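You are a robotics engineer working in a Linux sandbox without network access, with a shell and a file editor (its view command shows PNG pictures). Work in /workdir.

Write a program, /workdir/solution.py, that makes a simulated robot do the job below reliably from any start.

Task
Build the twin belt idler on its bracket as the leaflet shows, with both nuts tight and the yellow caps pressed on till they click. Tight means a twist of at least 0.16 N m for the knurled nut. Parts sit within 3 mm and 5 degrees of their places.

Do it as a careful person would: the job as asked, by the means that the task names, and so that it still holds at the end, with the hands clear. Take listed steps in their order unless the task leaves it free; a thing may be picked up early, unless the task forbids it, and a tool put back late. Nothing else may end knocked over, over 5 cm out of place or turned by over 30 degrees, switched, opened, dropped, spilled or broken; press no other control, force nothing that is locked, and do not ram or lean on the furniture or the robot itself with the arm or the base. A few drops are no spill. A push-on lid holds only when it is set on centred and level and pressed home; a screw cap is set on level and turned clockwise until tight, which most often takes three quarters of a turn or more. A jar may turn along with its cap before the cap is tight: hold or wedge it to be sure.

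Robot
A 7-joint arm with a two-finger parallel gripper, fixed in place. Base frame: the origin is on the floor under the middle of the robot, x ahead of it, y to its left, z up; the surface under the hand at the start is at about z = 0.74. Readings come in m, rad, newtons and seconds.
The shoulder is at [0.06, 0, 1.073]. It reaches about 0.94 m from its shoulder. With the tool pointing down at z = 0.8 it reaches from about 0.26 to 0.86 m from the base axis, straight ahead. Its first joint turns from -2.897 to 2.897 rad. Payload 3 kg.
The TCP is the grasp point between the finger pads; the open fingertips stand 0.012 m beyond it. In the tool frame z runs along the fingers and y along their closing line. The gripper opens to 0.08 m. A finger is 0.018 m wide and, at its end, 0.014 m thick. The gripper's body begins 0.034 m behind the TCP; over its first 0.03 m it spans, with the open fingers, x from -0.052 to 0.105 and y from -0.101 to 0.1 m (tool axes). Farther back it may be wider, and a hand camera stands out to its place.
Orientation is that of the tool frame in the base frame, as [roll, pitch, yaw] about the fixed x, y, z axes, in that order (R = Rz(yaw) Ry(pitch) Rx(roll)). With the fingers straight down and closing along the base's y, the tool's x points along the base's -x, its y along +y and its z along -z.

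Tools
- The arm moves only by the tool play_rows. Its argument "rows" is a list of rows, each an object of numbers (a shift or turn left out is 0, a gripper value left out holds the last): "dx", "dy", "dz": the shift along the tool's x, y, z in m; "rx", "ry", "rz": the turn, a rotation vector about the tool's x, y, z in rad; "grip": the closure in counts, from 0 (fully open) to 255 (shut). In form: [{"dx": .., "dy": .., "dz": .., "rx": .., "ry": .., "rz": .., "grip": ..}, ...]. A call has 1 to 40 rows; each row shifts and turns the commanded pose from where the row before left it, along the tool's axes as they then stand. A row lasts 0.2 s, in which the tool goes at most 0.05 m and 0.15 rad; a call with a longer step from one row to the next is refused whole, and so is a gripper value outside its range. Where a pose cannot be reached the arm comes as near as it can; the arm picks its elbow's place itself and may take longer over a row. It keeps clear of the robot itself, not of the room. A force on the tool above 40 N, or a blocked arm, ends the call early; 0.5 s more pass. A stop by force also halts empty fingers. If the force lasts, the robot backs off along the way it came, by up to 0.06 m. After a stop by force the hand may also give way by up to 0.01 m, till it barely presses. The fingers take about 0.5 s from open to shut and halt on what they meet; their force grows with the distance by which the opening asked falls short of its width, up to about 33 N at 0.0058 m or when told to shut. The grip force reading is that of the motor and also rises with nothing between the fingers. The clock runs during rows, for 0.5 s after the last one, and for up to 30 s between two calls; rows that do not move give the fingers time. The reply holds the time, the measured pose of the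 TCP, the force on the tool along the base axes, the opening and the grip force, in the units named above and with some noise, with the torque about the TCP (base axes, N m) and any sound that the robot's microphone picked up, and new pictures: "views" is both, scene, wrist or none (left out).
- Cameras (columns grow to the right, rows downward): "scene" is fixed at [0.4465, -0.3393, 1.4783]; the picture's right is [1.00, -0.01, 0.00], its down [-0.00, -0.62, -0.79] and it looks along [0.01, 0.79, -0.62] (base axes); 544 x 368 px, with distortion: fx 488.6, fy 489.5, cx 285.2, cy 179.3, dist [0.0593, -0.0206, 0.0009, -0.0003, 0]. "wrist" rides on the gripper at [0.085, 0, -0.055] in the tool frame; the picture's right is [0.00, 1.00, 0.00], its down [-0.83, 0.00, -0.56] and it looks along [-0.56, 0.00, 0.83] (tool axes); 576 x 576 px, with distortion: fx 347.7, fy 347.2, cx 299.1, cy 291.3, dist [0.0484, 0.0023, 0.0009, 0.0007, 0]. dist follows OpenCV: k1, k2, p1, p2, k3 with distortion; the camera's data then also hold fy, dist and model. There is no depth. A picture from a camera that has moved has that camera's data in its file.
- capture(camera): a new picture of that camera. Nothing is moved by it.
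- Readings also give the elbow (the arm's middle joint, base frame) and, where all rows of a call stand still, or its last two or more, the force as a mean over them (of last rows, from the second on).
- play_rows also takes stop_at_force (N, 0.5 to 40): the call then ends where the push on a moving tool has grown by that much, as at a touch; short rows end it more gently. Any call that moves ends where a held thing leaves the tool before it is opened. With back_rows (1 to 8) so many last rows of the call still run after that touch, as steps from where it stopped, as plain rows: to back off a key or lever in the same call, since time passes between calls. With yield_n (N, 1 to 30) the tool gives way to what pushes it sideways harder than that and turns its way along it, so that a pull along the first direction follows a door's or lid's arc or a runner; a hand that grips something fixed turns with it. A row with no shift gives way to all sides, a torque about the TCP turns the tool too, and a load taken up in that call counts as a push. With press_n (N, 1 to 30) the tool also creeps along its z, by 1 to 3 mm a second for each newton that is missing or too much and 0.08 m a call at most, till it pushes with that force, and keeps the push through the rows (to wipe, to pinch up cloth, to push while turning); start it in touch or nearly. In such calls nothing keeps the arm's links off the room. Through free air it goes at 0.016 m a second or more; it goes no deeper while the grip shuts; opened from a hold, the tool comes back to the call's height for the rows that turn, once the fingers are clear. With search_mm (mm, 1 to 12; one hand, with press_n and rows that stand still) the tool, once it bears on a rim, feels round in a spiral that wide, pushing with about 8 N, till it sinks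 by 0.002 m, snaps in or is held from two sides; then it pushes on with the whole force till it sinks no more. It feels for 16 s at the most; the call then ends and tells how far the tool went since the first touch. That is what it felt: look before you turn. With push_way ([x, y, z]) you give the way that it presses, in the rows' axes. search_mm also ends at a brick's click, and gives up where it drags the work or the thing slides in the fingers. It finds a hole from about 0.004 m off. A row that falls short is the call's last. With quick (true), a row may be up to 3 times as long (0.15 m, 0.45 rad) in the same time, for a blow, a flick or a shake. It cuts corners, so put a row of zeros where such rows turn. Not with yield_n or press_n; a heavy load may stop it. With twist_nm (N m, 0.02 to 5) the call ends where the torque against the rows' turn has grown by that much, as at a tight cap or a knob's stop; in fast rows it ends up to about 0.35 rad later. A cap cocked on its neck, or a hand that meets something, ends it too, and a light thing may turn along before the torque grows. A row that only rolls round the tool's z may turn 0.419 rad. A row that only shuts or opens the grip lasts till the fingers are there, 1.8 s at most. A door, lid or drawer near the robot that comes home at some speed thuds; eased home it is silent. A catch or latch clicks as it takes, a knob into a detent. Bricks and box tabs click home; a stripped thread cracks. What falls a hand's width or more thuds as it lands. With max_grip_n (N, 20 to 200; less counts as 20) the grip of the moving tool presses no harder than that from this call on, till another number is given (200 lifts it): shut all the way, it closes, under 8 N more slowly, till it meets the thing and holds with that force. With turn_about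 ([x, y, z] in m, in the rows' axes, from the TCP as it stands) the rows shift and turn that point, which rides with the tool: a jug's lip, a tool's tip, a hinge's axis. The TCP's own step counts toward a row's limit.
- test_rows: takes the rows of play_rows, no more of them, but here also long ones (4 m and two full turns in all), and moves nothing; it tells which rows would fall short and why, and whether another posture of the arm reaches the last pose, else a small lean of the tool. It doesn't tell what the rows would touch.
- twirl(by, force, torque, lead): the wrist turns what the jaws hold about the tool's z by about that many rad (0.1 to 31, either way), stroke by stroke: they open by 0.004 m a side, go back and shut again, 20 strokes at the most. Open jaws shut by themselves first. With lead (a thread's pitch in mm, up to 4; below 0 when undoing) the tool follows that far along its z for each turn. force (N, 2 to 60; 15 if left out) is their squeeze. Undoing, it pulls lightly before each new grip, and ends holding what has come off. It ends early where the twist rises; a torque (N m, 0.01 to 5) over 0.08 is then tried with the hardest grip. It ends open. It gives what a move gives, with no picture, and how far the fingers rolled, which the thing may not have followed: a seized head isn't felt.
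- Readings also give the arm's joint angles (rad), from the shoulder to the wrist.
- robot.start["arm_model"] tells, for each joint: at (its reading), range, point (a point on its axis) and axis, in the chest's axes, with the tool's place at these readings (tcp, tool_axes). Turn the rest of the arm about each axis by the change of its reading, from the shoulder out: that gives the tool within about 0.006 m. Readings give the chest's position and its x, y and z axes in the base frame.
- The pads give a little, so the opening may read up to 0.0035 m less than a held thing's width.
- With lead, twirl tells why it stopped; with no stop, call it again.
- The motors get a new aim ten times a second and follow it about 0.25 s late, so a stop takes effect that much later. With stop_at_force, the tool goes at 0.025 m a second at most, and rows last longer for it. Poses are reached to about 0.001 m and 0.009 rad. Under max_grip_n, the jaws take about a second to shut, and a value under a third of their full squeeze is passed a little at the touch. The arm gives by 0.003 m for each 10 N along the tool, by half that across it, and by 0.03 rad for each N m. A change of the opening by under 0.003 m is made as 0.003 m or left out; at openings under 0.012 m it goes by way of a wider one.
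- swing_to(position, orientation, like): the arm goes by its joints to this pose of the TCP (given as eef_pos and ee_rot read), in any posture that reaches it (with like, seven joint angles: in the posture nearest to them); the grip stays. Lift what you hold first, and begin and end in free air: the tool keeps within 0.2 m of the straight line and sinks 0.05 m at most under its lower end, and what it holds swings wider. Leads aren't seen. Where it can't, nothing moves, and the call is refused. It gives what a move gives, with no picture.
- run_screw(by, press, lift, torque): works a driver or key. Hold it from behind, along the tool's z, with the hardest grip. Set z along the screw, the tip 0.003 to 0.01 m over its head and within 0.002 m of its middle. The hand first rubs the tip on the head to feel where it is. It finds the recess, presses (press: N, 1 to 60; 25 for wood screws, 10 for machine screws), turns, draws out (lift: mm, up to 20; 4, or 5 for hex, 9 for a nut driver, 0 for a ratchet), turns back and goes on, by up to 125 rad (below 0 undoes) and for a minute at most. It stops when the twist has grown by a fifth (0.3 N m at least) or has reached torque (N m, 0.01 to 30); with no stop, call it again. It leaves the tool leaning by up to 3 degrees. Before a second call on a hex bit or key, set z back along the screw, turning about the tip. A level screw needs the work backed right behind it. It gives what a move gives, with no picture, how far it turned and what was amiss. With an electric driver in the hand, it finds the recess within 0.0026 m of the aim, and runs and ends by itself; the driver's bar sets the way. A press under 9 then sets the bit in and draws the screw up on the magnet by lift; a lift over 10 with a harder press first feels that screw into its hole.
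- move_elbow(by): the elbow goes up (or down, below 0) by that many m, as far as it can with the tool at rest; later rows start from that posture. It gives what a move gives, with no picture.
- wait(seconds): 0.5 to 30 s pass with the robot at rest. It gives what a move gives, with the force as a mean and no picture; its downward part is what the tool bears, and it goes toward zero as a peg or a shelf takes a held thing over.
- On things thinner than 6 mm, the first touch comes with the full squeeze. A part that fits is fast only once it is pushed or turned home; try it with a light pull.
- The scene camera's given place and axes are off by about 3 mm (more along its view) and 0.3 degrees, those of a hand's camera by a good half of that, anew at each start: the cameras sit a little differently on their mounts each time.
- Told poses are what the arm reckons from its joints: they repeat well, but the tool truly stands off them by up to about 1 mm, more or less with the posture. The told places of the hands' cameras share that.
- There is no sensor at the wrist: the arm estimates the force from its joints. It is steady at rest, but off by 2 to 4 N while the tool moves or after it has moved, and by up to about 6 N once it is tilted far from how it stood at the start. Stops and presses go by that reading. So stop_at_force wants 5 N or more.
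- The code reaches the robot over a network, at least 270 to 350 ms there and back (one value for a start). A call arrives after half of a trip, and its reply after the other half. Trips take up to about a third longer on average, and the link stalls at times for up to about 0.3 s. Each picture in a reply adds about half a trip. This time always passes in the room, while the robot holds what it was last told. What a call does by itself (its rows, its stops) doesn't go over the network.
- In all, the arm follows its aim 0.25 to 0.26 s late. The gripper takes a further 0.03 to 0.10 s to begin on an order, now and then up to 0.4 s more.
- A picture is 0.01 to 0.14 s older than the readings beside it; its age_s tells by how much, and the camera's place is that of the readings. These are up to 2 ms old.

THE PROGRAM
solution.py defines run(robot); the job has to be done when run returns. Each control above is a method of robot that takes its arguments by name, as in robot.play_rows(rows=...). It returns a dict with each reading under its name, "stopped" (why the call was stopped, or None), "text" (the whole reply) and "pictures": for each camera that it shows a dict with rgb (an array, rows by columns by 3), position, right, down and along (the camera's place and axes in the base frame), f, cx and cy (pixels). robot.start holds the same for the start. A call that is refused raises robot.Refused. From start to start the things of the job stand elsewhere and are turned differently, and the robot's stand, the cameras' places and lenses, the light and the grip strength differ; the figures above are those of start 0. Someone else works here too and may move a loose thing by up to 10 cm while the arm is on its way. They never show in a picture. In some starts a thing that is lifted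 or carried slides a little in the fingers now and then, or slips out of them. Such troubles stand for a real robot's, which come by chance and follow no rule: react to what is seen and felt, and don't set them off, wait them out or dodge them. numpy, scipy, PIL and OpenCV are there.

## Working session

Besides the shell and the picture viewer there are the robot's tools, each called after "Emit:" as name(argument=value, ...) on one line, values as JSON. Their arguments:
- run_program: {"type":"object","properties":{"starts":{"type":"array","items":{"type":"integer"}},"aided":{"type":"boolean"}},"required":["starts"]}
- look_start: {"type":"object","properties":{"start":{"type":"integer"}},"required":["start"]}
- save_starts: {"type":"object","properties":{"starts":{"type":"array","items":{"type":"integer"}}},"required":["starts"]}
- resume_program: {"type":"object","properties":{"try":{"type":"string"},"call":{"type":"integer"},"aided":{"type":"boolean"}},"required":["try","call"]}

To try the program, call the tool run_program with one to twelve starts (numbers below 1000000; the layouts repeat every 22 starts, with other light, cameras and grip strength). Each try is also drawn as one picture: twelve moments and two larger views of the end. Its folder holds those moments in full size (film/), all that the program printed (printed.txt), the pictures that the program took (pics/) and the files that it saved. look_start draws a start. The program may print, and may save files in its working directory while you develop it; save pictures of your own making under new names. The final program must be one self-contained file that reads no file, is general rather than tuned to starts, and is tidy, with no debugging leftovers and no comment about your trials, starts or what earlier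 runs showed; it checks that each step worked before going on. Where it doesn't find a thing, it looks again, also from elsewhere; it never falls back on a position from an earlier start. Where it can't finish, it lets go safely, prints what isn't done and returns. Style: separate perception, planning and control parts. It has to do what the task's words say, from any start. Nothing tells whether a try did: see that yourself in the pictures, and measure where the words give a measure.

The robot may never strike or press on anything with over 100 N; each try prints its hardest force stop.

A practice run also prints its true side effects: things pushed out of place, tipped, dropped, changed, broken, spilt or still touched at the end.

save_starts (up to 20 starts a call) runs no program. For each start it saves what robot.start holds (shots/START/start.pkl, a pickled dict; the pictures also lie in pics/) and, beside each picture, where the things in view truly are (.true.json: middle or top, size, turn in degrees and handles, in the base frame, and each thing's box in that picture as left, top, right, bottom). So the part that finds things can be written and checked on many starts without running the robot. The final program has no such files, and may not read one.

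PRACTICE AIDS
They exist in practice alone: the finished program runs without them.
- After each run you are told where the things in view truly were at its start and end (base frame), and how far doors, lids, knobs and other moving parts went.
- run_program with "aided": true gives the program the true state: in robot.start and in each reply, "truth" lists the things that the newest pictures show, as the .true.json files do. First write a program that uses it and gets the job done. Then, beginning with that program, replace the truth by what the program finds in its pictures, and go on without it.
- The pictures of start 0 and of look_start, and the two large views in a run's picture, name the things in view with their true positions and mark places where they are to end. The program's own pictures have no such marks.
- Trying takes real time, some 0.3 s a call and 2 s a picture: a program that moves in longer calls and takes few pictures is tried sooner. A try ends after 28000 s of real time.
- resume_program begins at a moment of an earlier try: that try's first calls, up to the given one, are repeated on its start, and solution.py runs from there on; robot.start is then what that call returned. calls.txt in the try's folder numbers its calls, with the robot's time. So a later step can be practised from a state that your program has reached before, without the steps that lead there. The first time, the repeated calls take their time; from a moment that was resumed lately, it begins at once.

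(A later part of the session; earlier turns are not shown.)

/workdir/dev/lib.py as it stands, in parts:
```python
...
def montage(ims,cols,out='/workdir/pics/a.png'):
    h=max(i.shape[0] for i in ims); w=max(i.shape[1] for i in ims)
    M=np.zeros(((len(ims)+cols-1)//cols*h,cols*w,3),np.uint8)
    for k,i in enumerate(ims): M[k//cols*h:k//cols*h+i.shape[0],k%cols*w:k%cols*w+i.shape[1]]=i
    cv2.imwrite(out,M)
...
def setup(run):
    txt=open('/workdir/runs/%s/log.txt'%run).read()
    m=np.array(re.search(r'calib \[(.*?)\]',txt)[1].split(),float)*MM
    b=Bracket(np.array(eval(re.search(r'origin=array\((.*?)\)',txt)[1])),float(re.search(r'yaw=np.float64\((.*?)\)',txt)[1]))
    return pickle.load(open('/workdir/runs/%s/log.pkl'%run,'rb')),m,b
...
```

```bash
cd /workdir && ls runs | head -100 | tr '\n' ' '; echo; grep -l "left the tool" runs/*/log.txt; grep -h -B3 -A2 "left the tool" runs/*/log.txt | cut -c1-260 | head -80
```

```text
002_start1 004_start8 005_start8 006_start8 007_start8 008_start8 009_start8 010_start8 011_start8 012_start23 012_start29 012_start43 013_start44 013_start46 013_start47 013_start49 013_start50 013_start53 013_start55 013_start57 013_start59 013_start61 013_start63 013_start65 014_start100 014_start101 014_start102 014_start103 014_start109 014_start117 015_start100 015_start109 015_start117 016_start100 017_start100 017_start109 017_start117 017_start118 017_start119 017_start120 018_start109 019_start109 020_start109 021_start1 021_start2 021_start3 021_start5 021_start6 021_start7 
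runs/015_start117/log.txt
runs/017_start117/log.txt
runs/017_start119/log.txt
runs/017_start120/log.txt
  #10 t40/29 30 {'views': 'wrist'} [0.2333, 0.8478, 0.8236] F [1.7, -1.5, -3.9] T 0.13 q7 -2.766 w 0.0418 0.1 
hover [-1.3547  0.8539  0.1357] 0.84
  #11 t44/30 13 {'stop_at_force': 12} [0.2312, 0.8488, 0.7737] F [1.1, -0.9, -5.9] T 0.06 q7 -2.786 w 0.0418 0.2 
  #12 t45/32 2 {'views': 'wrist'} [0.2313, 0.8486, 0.7737] F [0.8, 0.6, -5.7] T -0.02 q7 -2.782 w 0.0242 31.2 ['stopped in row 2: the held thing left the tool; the commanded pose is now the measured one']
hold rubber mount d [-0.8081  0.3458  0.8561] tilt 0.000 score 0.53 px 1.5
TROUBLE the rubber mount is not in the fingers as it should be
--
  #24 t89/57 11 {'views': 'wrist'} [0.3039, 0.7949, 0.8223] F [1.0, -1.2, -4.2] T 0.16 q7 -2.625 w 0.0422 0.0 
hover [0.1865 1.3272 0.142 ] 0.88
  #25 t92/59 13 {'stop_at_force': 12} [0.3043, 0.7956, 0.7725] F [1.5, -1.2, -4.0] T 0.04 q7 -2.618 w 0.0422 0.0 
  #26 t94/60 2 {'views': 'wrist'} [0.3044, 0.7956, 0.7731] F [1.0, -0.5, -2.5] T 0.15 q7 -2.616 w 0.0245 33.0 ['stopped in row 2: the held thing left the tool; the commanded pose is now the measured one']
hold rubber mount d [-1.7652 -0.0698  1.6766] tilt -0.000 score 0.53 px 1.5
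  #27 t99/65 18 {'views': 'wrist'} [0.5538, 0.4879, 0.7987] F [-0.1, -2.8, -4.2] T 0.14 q7 -2.817 w 0.0245 32.3 
--
  #10 t38/28 30 {'views': 'wrist'} [0.2329, 0.8485, 0.8232] F [-1.0, -0.4, -3.0] T -0.16 q7 -2.763 w 0.0418 0.1 
hover [-1.4106  0.6834  0.2252] 0.89
  #11 t42/30 13 {'stop_at_force': 12} [0.2312, 0.8491, 0.7735] F [0.2, -0.4, -4.2] T 0.15 q7 -2.782 w 0.0418 0.1 
  #12 t44/31 2 {'max_grip_n': 200, 'views': 'wrist'} [0.2313, 0.8492, 0.7736] F [0.2, -1.2, -4.1] T 0.2 q7 -2.782 w 0.0242 31.9 ['stopped in row 2: the held thing left the tool; the commanded pose is now the measured one']
hold rubber mount d [-0.7248 -0.1744 -0.3254] tilt -0.000 score 0.53 px 2.6
TROUBLE the rubber mount is not in the fingers as it should be
--
  #25 t87/59 11 {'views': 'wrist'} [0.3041, 0.7944, 0.8237] F [0.6, -1.9, -4.7] T -0.13 q7 -2.627 w 0.0422 0.0 
hover [-0.1544  1.3817  0.2248] 0.88
  #26 t90/60 13 {'stop_at_force': 12} [0.3035, 0.7957, 0.7738] F [-0.9, -1.3, -3.6] T -0.21 q7 -2.616 w 0.0422 0.2 
  #27 t92/62 2 {'max_grip_n': 200, 'views': 'wrist'} [0.3038, 0.7956, 0.7737] F [0.0, 0.0, -4.4] T -0.04 q7 -2.623 w 0.0242 30.8 ['stopped in row 2: the held thing left the tool; the commanded pose is now the measured one']
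hold rubber mount d [ 0.5753 -0.1405  0.3562] tilt -0.000 score 0.54 px 2.4
TROUBLE the rubber mount is not in the fingers as it should be
--
  #32 t116/75 35 {'views': 'wrist'} [0.3036, 0.795, 0.823] F [1.4, 0.2, -4.1] T 0.0 q7 -2.609 w 0.0418 0.1 
hover [-0.2676  1.376   0.1549] 0.89
  #33 t119/76 13 {'stop_at_force': 12} [0.3033, 0.796, 0.7734] F [0.9, -2.6, -4.4] T 0.13 q7 -2.599 w 0.0418 0.1 
  #34 t121/78 2 {'max_grip_n': 200, 'views': 'wrist'} [0.3033, 0.796, 0.7735] F [0.3, -2.2, -4.0] T 0.11 q7 -2.599 w 0.0242 30.7 ['stopped in row 2: the held thing left the tool; the commanded pose is now the measured one']
hold rubber mount d [0.7007 0.0328 0.4001] tilt 0.000 score 0.57 px 2.8
TROUBLE the rubber mount is not in the fingers as it should be
--
  #39 t144/91 35 {'views': 'wrist'} [0.3037, 0.7951, 0.8228] F [-0.1, -0.1, -5.0] T 0.01 q7 -2.611 w 0.0418 0.0 
hover [-0.3406  1.1163  0.1966] 0.87
  #40 t148/92 13 {'stop_at_force': 12} [0.3028, 0.796, 0.7733] F [-0.9, -1.4, -4.1] T 0.03 q7 -2.599 w 0.0418 0.1 
  #41 t149/93 2 {'max_grip_n': 200, 'views': 'wrist'} [0.3029, 0.796, 0.7733] F [-0.9, -0.7, -4.2] T 0.05 q7 -2.601 w 0.0245 31.9 ['stopped in row 2: the held thing left the tool; the commanded pose is now the measured one']
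hold rubber mount d [0.5476 0.036  0.5475] tilt 0.000 score 0.57 px 2.9
  #42 t154/98 18 {'views': 'wrist'} [0.5533, 0.4879, 0.7992] F [-1.5, -1.6, -2.5] T -0.15 q7 -2.789 w 0.0242 31.7 
--
  #287 t751/1168 14 {'stop_at_force': 12} [0.5728, -0.3414, 0.7642] F [0.4, -2.1, 1.8] T -0.01 q7 -0.157 w 0.0299 0.1 
  #288 t753/1170 2 {'max_grip_n': 24, 'views': 'wrist'} [0.5728, -0.3414, 0.7642] F [0.3, -2.1, 1.8] T 0.0 q7 -0.157 w 0.017 23.4 
hold cap d [-0.3753 -0.2712 -0.2552] tilt 0.000 score 0.75 px 1.9
  #289 t756/1174 18 {'views': 'wrist'} [0.6818, -0.058, 0.8706] F [-0.1, -3.8, 0.8] T -0.05 q7 -0.009 w 0.0 0.1 ['stopped in row 11: the held thing left the tool; the commanded pose is now the measured one']
Traceback (most recent call last):
  File "solution.py", line 1227, in run
--
    ~~~~~~~~~~~^^^^^^^^^^^^^^^^^^^^^^^^^^^^^^^^^^^^^^^^^^^^^^^^^^^^^^^^^^^^^^^^^^^^^^^^^^^^^^^^^^^^^^^^^^^^^^
  File "solution.py", line 977, in travel
    raise Trouble(f"the arm did not get there ({arm.reading['stopped'] or 'out of reach'})")
<run_path>.Trouble: the arm did not get there (stopped in row 11: the held thing left the tool; the commanded pose is now the measured one)

--
  #18 t59/50 11 {'views': 'wrist'} [0.2782, 0.7359, 0.8233] F [0.5, -1.1, 2.0] T -0.1 q7 -2.279 w 0.0425 0.1 
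hover [ 0.436   0.6659 -0.0859] 0.88
  #19 t63/51 14 {'stop_at_force': 12} [0.2789, 0.7358, 0.7728] F [0.8, -0.5, 2.0] T -0.02 q7 -2.206 w 0.0425 0.1 
  #20 t65/54 2 {'max_grip_n': 200, 'views': 'wrist'} [0.2788, 0.7359, 0.7729] F [0.3, -0.6, 1.8] T -0.06 q7 -2.208 w 0.0272 5.4 ['stopped in row 2: the held thing left the tool; the commanded pose is now the measured one']
hold rubber mount d [-0.4372 -0.0358  0.0722] tilt -0.000 score 0.67 px 0.7
  #21 t69/58 18 {'views': 'wrist'} [0.5524, 0.4896, 0.7983] F [1.0, 0.4, 2.5] T -0.01 q7 -2.597 w 0.0272 5.6 
```

```bash
cd /workdir && cat dev/t_stray.py; cat dev/e3.py; cat dev/lib.py; cat dev/sum.py
```

```text
from lib import *
from multiprocessing import Pool
cv2.setNumThreads(1)
def one(s):
    run='021_start%d'%s; L,m,b=setup(run); D=[r for r in L if r.get('tags',{}).get('kind')=='drop']; ims=[]; out=''
    loose=[Part(BYNAME[n],f) for n,f in pickle.load(open('runs/%s/loose.pkl'%run,'rb'))]
    H=[r['tags'] for r in L if r.get('tags',{}).get('kind')=='hover']
    for i in range(0,len(D),3):
        k=BYNAME[D[i]['tags']['name']]; h=[t for t in H if t['name']==k.name][-1]
        loose=[p for p in loose if np.linalg.norm(p.foot-h['foot'])>.006 or p.kind is not k]
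        V=[mkview(r,m) for r in D[i:i+3]]; t0=time.process_time()
        for v in V: explain(v,loose)
        p=find_stray(V,k,b.table_z,lambda q:True); dt=time.process_time()-t0
        T=[t for r in D[i:i+3] for t in r['truth'] if NAMES.get(t['name']) is k and not any(q.kind is k and np.linalg.norm(q.middle-t['centre'])<.007 for q in loose)]
        tr='true %s tilt %s'%(T[0]['centre'],T[0]['tilt']) if T else 'no truth'
        if p is None: out+='%d %s none %s\n'%(s,k.name,tr); continue
        err=np.linalg.norm(p.middle-T[0]['centre'])*1e3 if T else -1
        if p.score<.6 or p.tilt>.08 or err>1.5: out+='%d %-13s %.1fs score %.2f n%d tilt %3.0f err %.1f %s\n'%(s,k.name,dt,p.score,p.looks,np.degrees(p.tilt),err,tr)
        ims.append(crop(V[1],p,170,'%d %s %.2f'%(s,k.name[-6:],p.score)))
        if p.score>.45: loose.append(p)
    return out,ims
with Pool(2) as P: R=P.map(one,(1,2,3,5,6,7))
print(''.join(r[0] for r in R)); montage(sum((r[1] for r in R),[]),9)
def run(robot):
    job=Job(robot); job.get_ready(); arm=job.arm; bench=job.bench
    rng=np.random.default_rng(int(abs(job.mount[0])*1e9))
    _pickle.dump([(p.kind.name,p.foot) for p in bench.loose],open('loose.pkl','wb'))
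    for n in (0,2,4,6,8,10,14,16,18):
        step=STEPS[n+rng.integers(2)]
        try:
            job.take(step)
            heading = bench.place_heading(step, job.hold)[1]
            goal=job.hold.pose(bench.bracket.point(0, step.y, step.entry + 12 * MM), heading)
            way=steps_through([arm.pose]+bench.route(arm.pose,goal,arm.opening,job.hold)[:-1],0.04,0.12)[:36]
            k=rng.integers(1,len(way)); rows,tcp,axes=[],arm.aim_tcp,arm.aim_axes; way=way[:k+3]
            for pose in way:
                rows.append(row((pose.tcp - tcp) @ axes, Rotation.from_matrix(axes.T @ pose.axes).as_rotvec())); tcp, axes = pose.tcp, pose.axes
            rows[k].update(grip_row(step.kind.width+.012)); arm.pose=way[-1]; arm.play(rows+[STILL]*3); job.hold=None
            point=np.r_[way[k].tcp[:2],bench.floors[0]]
            for aside in (-0.06,0,0.06):
                job.look_from(lookout(point,0.2 if aside else 0.16,aside)); tag(kind='drop',name=step.kind.name,at=way[k].tcp)
        except Trouble as t:
            dbg('TROUBLE',t); job.hold=None; arm.grip(.06)
    job.look_from(lookout(bench.bracket.origin,0.3))
import pickle,glob,time,sys,os,numpy as np
np.set_printoptions(precision=2,suppress=True,linewidth=200)
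exec(compile(''.join(open(f).read() for f in sorted(glob.glob('/workdir/src/*.py'))),'/workdir/solution.py','exec'))
def toolpose(r): return np.array(r['eef_pos']),Rotation.from_euler('xyz',r['ee_rot']).as_matrix()
def mkview(r,mount=np.zeros(6)):
    v=View(r['pictures']['wrist'],mount); v.hide_fingers(*toolpose(r),r['gripper_width']); return v
def montage(ims,cols,out='/workdir/pics/a.png'):
    h=max(i.shape[0] for i in ims); w=max(i.shape[1] for i in ims)
    M=np.zeros(((len(ims)+cols-1)//cols*h,cols*w,3),np.uint8)
    for k,i in enumerate(ims): M[k//cols*h:k//cols*h+i.shape[0],k%cols*w:k%cols*w+i.shape[1]]=i
    cv2.imwrite(out,M)
NAMES={'rubber mount':MOUNT,'mount liner':LINER,'spacer ring':SPACER,'ball bearing':BEARING,'distance tube':TUBE,'plain pulley':PLAIN_PULLEY,'ribbed pulley':RIBBED_PULLEY,'dust shield':SHIELD,'knurled nut':NUT,'thread cap':CAP}
def truth(r,L):
    T=[(NAMES[k['name']],np.array(k['centre'])) for k in r['truth'] if k['name'] in NAMES and NAMES[k['name']] not in (NUT,CAP)]
    sh=[k for k in L[0]['truth'] if k['name']=='dust shield']; p=[k for k in L[0]['truth'] if k['name']=='plain pulley'][0]; l=[k for k in L[0]['truth'] if k['name']=='mount liner'][0]
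    u=level(np.radians(p['yaw'])); w=np.cross(UP,u); o=np.array(sh[0]['centre'])
    for k,a in ((NUT,-.0117),(NUT,.052),(CAP,.115),(CAP,.170)): T.append((k,o+a*u-.074*w))
    return T
def data():
    C=pickle.load(open('/workdir/dev/cal.pkl','rb'))
    for f in C:
        m,o,y=C[f]; yield f[5:16],pickle.load(open(f,'rb')),m,Bracket(o,y)
def crop(v,part,size=300,label='',half=None):
    px=v.project(part.placed(part_outline(part,v.eye)[0])); c=(px.max(0)+px.min(0))/2; half=half or (px.max(0)-px.min(0)).max()*.7
    s=size/2/half; M=np.array([[s,0,size/2-s*c[0]],[0,s,size/2-s*c[1]]])
    im=cv2.warpAffine((255*np.clip(v.rgb/230,0,1)**.8).astype(np.uint8)[...,::-1].copy(),M,(size,size),flags=cv2.INTER_CUBIC)
    for p in px: cv2.circle(im,tuple(((p*s+M[:,2])*4).round().astype(int).tolist()),4,(0,255,0),-1,cv2.LINE_AA,2)
    im=im[::-1,::-1].copy(); cv2.putText(im,label,(3,14),0,.45,(255,0,255),1); return im
import re
def setup(run):
    txt=open('/workdir/runs/%s/log.txt'%run).read()
    m=np.array(re.search(r'calib \[(.*?)\]',txt)[1].split(),float)*MM
    b=Bracket(np.array(eval(re.search(r'origin=array\((.*?)\)',txt)[1])),float(re.search(r'yaw=np.float64\((.*?)\)',txt)[1]))
    return pickle.load(open('/workdir/runs/%s/log.pkl'%run,'rb')),m,b
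BYNAME={k.name:k for k in KINDS}
import sys,glob,re
# one line per step
for f in sorted(glob.glob('/workdir/runs/'+sys.argv[1]+'/log.txt')):
    print(f.split('/')[3]); o=''
    for l in open(f):
        l=l.strip(); w=l.split()
        if l.startswith('TAKE'):
            if o and re.search(sys.argv[2],o): print(o)
            o=' %s %-7s'%(w[1][0],l.split('[')[0].split()[-1])+(' lean%s'%w[-3] if w[-3] not in('0.0','0.6') else '')
        elif l.startswith('hover'): o+=' h'+w[-1][1:]
        elif l.startswith('hold'): o+=' %s/%s'%(w[-3][1:],w[-1])
        elif l.startswith('lower'): o+=' L'+w[1]
        elif l.startswith('SEAT'): o+=' S%+.1f/%s'%(float(re.search(r'\[(.*)\]',l)[1].split()[2]),w[-1][1:])
        elif l.startswith('TWIST'): o+=' '+w[-1].replace('0.','.')
        elif l.startswith('CAP'): o+=' '+l[4:20]
        elif re.match('[A-Z]{4}',l) and not l.startswith('INSERT'): o+=' <'+l[:70]+'>'
    if re.search(sys.argv[2],o): print(o)
```

View /workdir/start0/pics/000_scene.png

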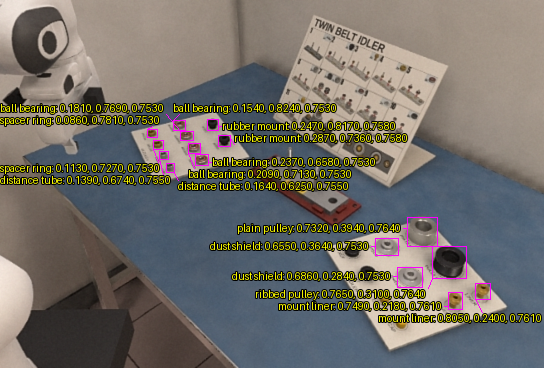

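```bash
cd /workdir && cat > dev/v1.py <<'E'
from lib import *
ims=[]
for run in ('017_start100','017_start119'):
    L,m,b=setup(run)
    P=[r for r in L[1:12] if 'wrist' in r.get('pictures',{})]
    for r in (P[0],P[5],P[7]): ims.append(cv2.resize(r['pictures']['wrist']['rgb'][::-1,::-1,::-1],(480,480),interpolation=cv2.INTER_AREA))
montage(ims,3)
E
python3 dev/v1.py
```

```text
(no output)
```

View /workdir/pics/a.png

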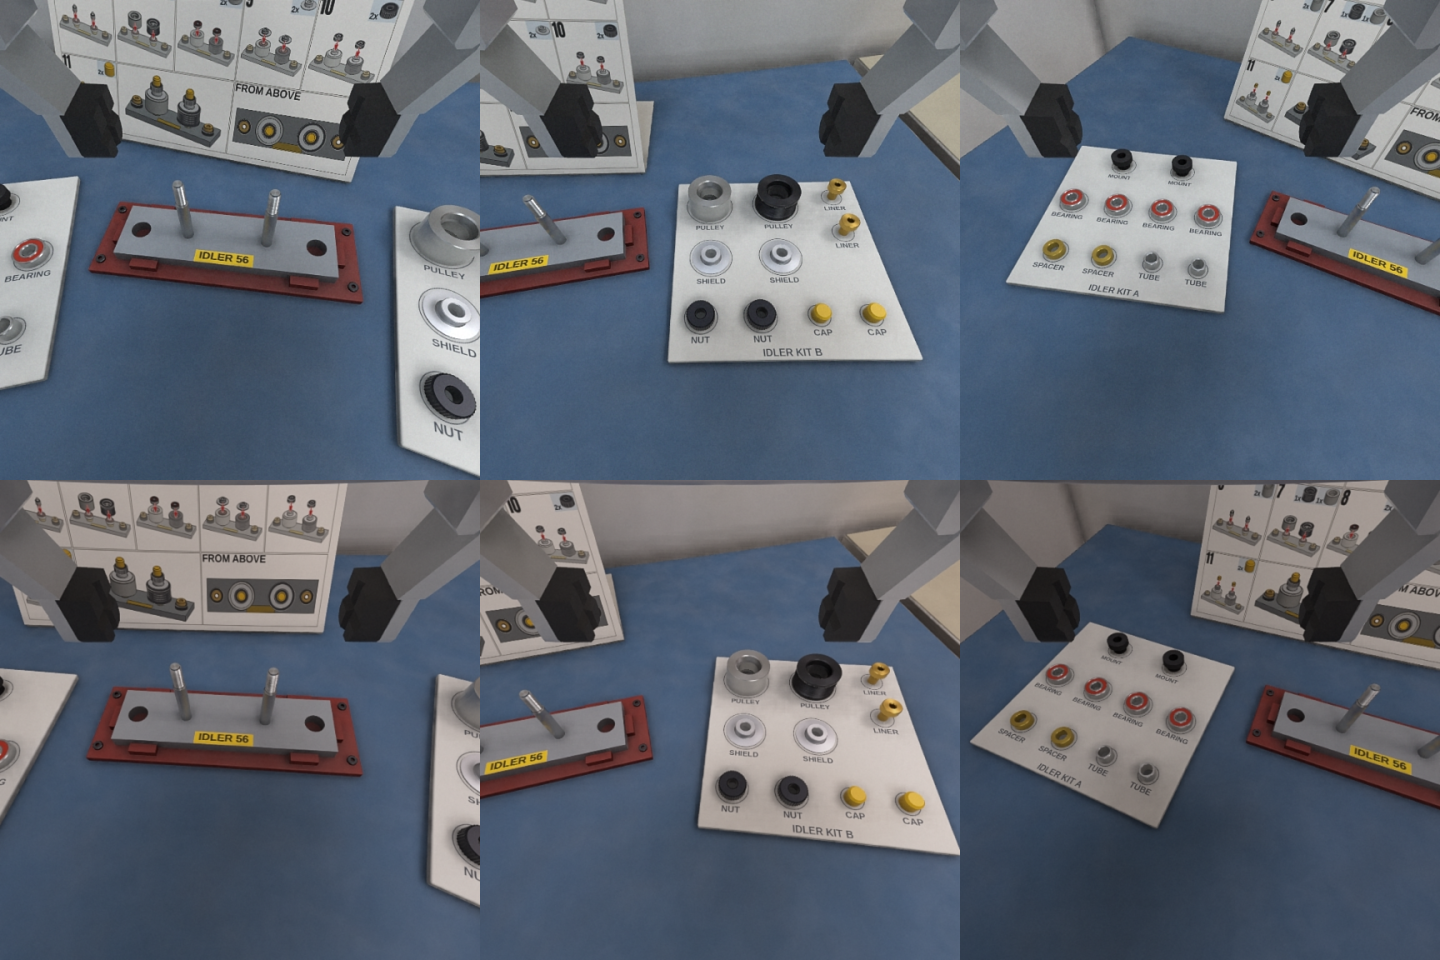

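```bash
cd /workdir && grep -h "^CAP" runs/01[4-7]*/log.txt | sort | uniq -c; grep -ho "heard[^']*" runs/0[12]*/log.txt | sort | uniq -c; echo; grep -h -B1 "^hold rubber" runs/01[4-7]*/log.txt runs/021*/log.txt | grep -o "w 0.02[0-9]* [0-9.]*" | sort | uniq | tr '\n' ';'; echo; grep -h -B4 "^CAP" runs/017_start100/log.txt | cut -c1-220; grep -h "^SEAT" runs/017_start1{00,18}/log.txt | awk '{print $3,$4,$(NF-1),$NF}' | tr '\n' ';'
```

```text
      8 CAP 12 snap
      8 heard: snap
     27 heard: thud

w 0.0242 30.7;w 0.0242 30.8;w 0.0242 31.2;w 0.0242 31.7;w 0.0242 31.9;w 0.0245 31.9;w 0.0245 32.3;w 0.0245 33.0;w 0.0257 10.8;w 0.0257 11.6;w 0.0257 11.9;w 0.0257 12.3;w 0.0257 12.4;w 0.0257 12.7;w 0.0257 12.9;w 0.0257 13.5;w 0.0258 11.6;w 0.0258 11.7;w 0.0258 11.8;w 0.0258 12.6;w 0.026 16.4;w 0.0262 8.6;w 0.0262 8.8;w 0.0262 9.0;w 0.0262 9.1;w 0.0262 9.3;w 0.0263 9.1;w 0.0263 9.4;w 0.0263 9.6;w 0.0263 9.7;w 0.0263 9.9;w 0.0266 6.8;w 0.0266 6.9;w 0.0266 7.0;w 0.0266 7.3;w 0.0266 7.6;w 0.0272 4.9;w 0.0272 5.0;w 0.0272 5.1;w 0.0272 5.2;w 0.0272 5.4;w 0.0272 5.6;w 0.0273 4.9;w 0.0273 5.3;w 0.0273 5.6;w 0.0273 5.7;w 0.0274 4.3;w 0.0274 4.5;w 0.0275 4.0;w 0.0275 4.3;w 0.0275 4.4;w 0.0275 4.5;w 0.0275 4.8;w 0.0275 4.9;w 0.0275 5.1;w 0.0275 5.4;w 0.0276 4.3;w 0.0276 5.2;w 0.0277 2.9;w 0.0277 3.6;w 0.0277 3.7;w 0.0277 3.8;w 0.0278 3.8;w 0.0278 4.0;w 0.0279 3.4;w 0.0279 3.9;
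  #311 t803/1437 5 {'stop_at_force': 8} [0.4586, 0.589, 0.8481] F [0.1, 0.2, 0.7] T 0.21 q7 -0.047 w 0.0172 22.7 
lower -0.2 []
INSERT left cap 0 wind 3.14 release 70.0 reached 69.8 [-0.0558  0.4031 -0.241 ]
  #312 t806/1462 10 {'press_n': 12} [0.4588, 0.5885, 0.8456] F [-2.1, -4.7, 13.6] T 0.17 q7 -0.047 w 0.0172 22.3 ['heard: snap']
CAP 12 snap
--
  #321 t828/1505 5 {'stop_at_force': 8} [0.5176, 0.5287, 0.8491] F [-2.0, -0.4, 0.8] T 0.21 q7 -0.056 w 0.0172 23.1 
lower -0.3 []
INSERT right cap 0 wind 3.14 release 70.0 reached 69.7 [ 0.3722 -0.0023 -0.2665]
  #322 t831/1524 10 {'press_n': 12} [0.5176, 0.5284, 0.8464] F [-4.1, -4.7, 12.5] T 0.14 q7 -0.056 w 0.0172 23.0 ['heard: snap']
CAP 12 snap
rubber mount 0.9614] 0.91;rubber mount 0.6365] 0.92;liner [ -1.7612] 0.98;liner [-0.0807 -0.6506] 0.97;spacer [ -0.2824] 0.87;spacer [ ] 0.83;bearing [-0.1782 ] 0.87;bearing [ -0.5607] 0.84;tube [-0.3512 0.2103] 0.71;tube [-0.0472 0.2192] 0.68;plain pulley ] 0.86;ribbed pulley -0.2433] 0.82;bearing [-0.1283 -0.2295] 0.90;bearing [-0.0328 0.2441] 0.32;shield [-0.1932 -0.7729] 0.70;shield [-0.1974 ] 0.72;nut [-0.7412 -0.1622] 0.73;nut [ 0.0952] 0.78;cap [-0.3753 1.2768] 0.84;cap [-0.2012 0.8439] 0.82;rubber mount 0.8147] 0.92;rubber mount 0.3025] 0.92;liner [-0.5157 -0.3101] 0.98;liner [ -0.6867] 0.98;spacer [ -0.4235] 0.84;spacer [ -0.6645] 0.86;bearing [ -0.7502] 0.85;bearing [ -0.9311] 0.88;tube [-0.2036 0.3268] 0.73;tube [-0.1659 0.5927] 0.67;plain pulley -0.4138] 0.83;ribbed pulley -0.1751] 0.68;bearing [-0.523 -0.7016] 0.32;bearing [ 1.4654] 0.60;shield [ -0.2589] 0.72;shield [-0.0982 0.3376] 0.71;nut [0.0321 0.3245] 0.77;nut [-0.0305 -0.0583] 0.80;cap [-0.2464 1.0996] 0.83;cap [-0.2626 1.1611] 0.82;
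```

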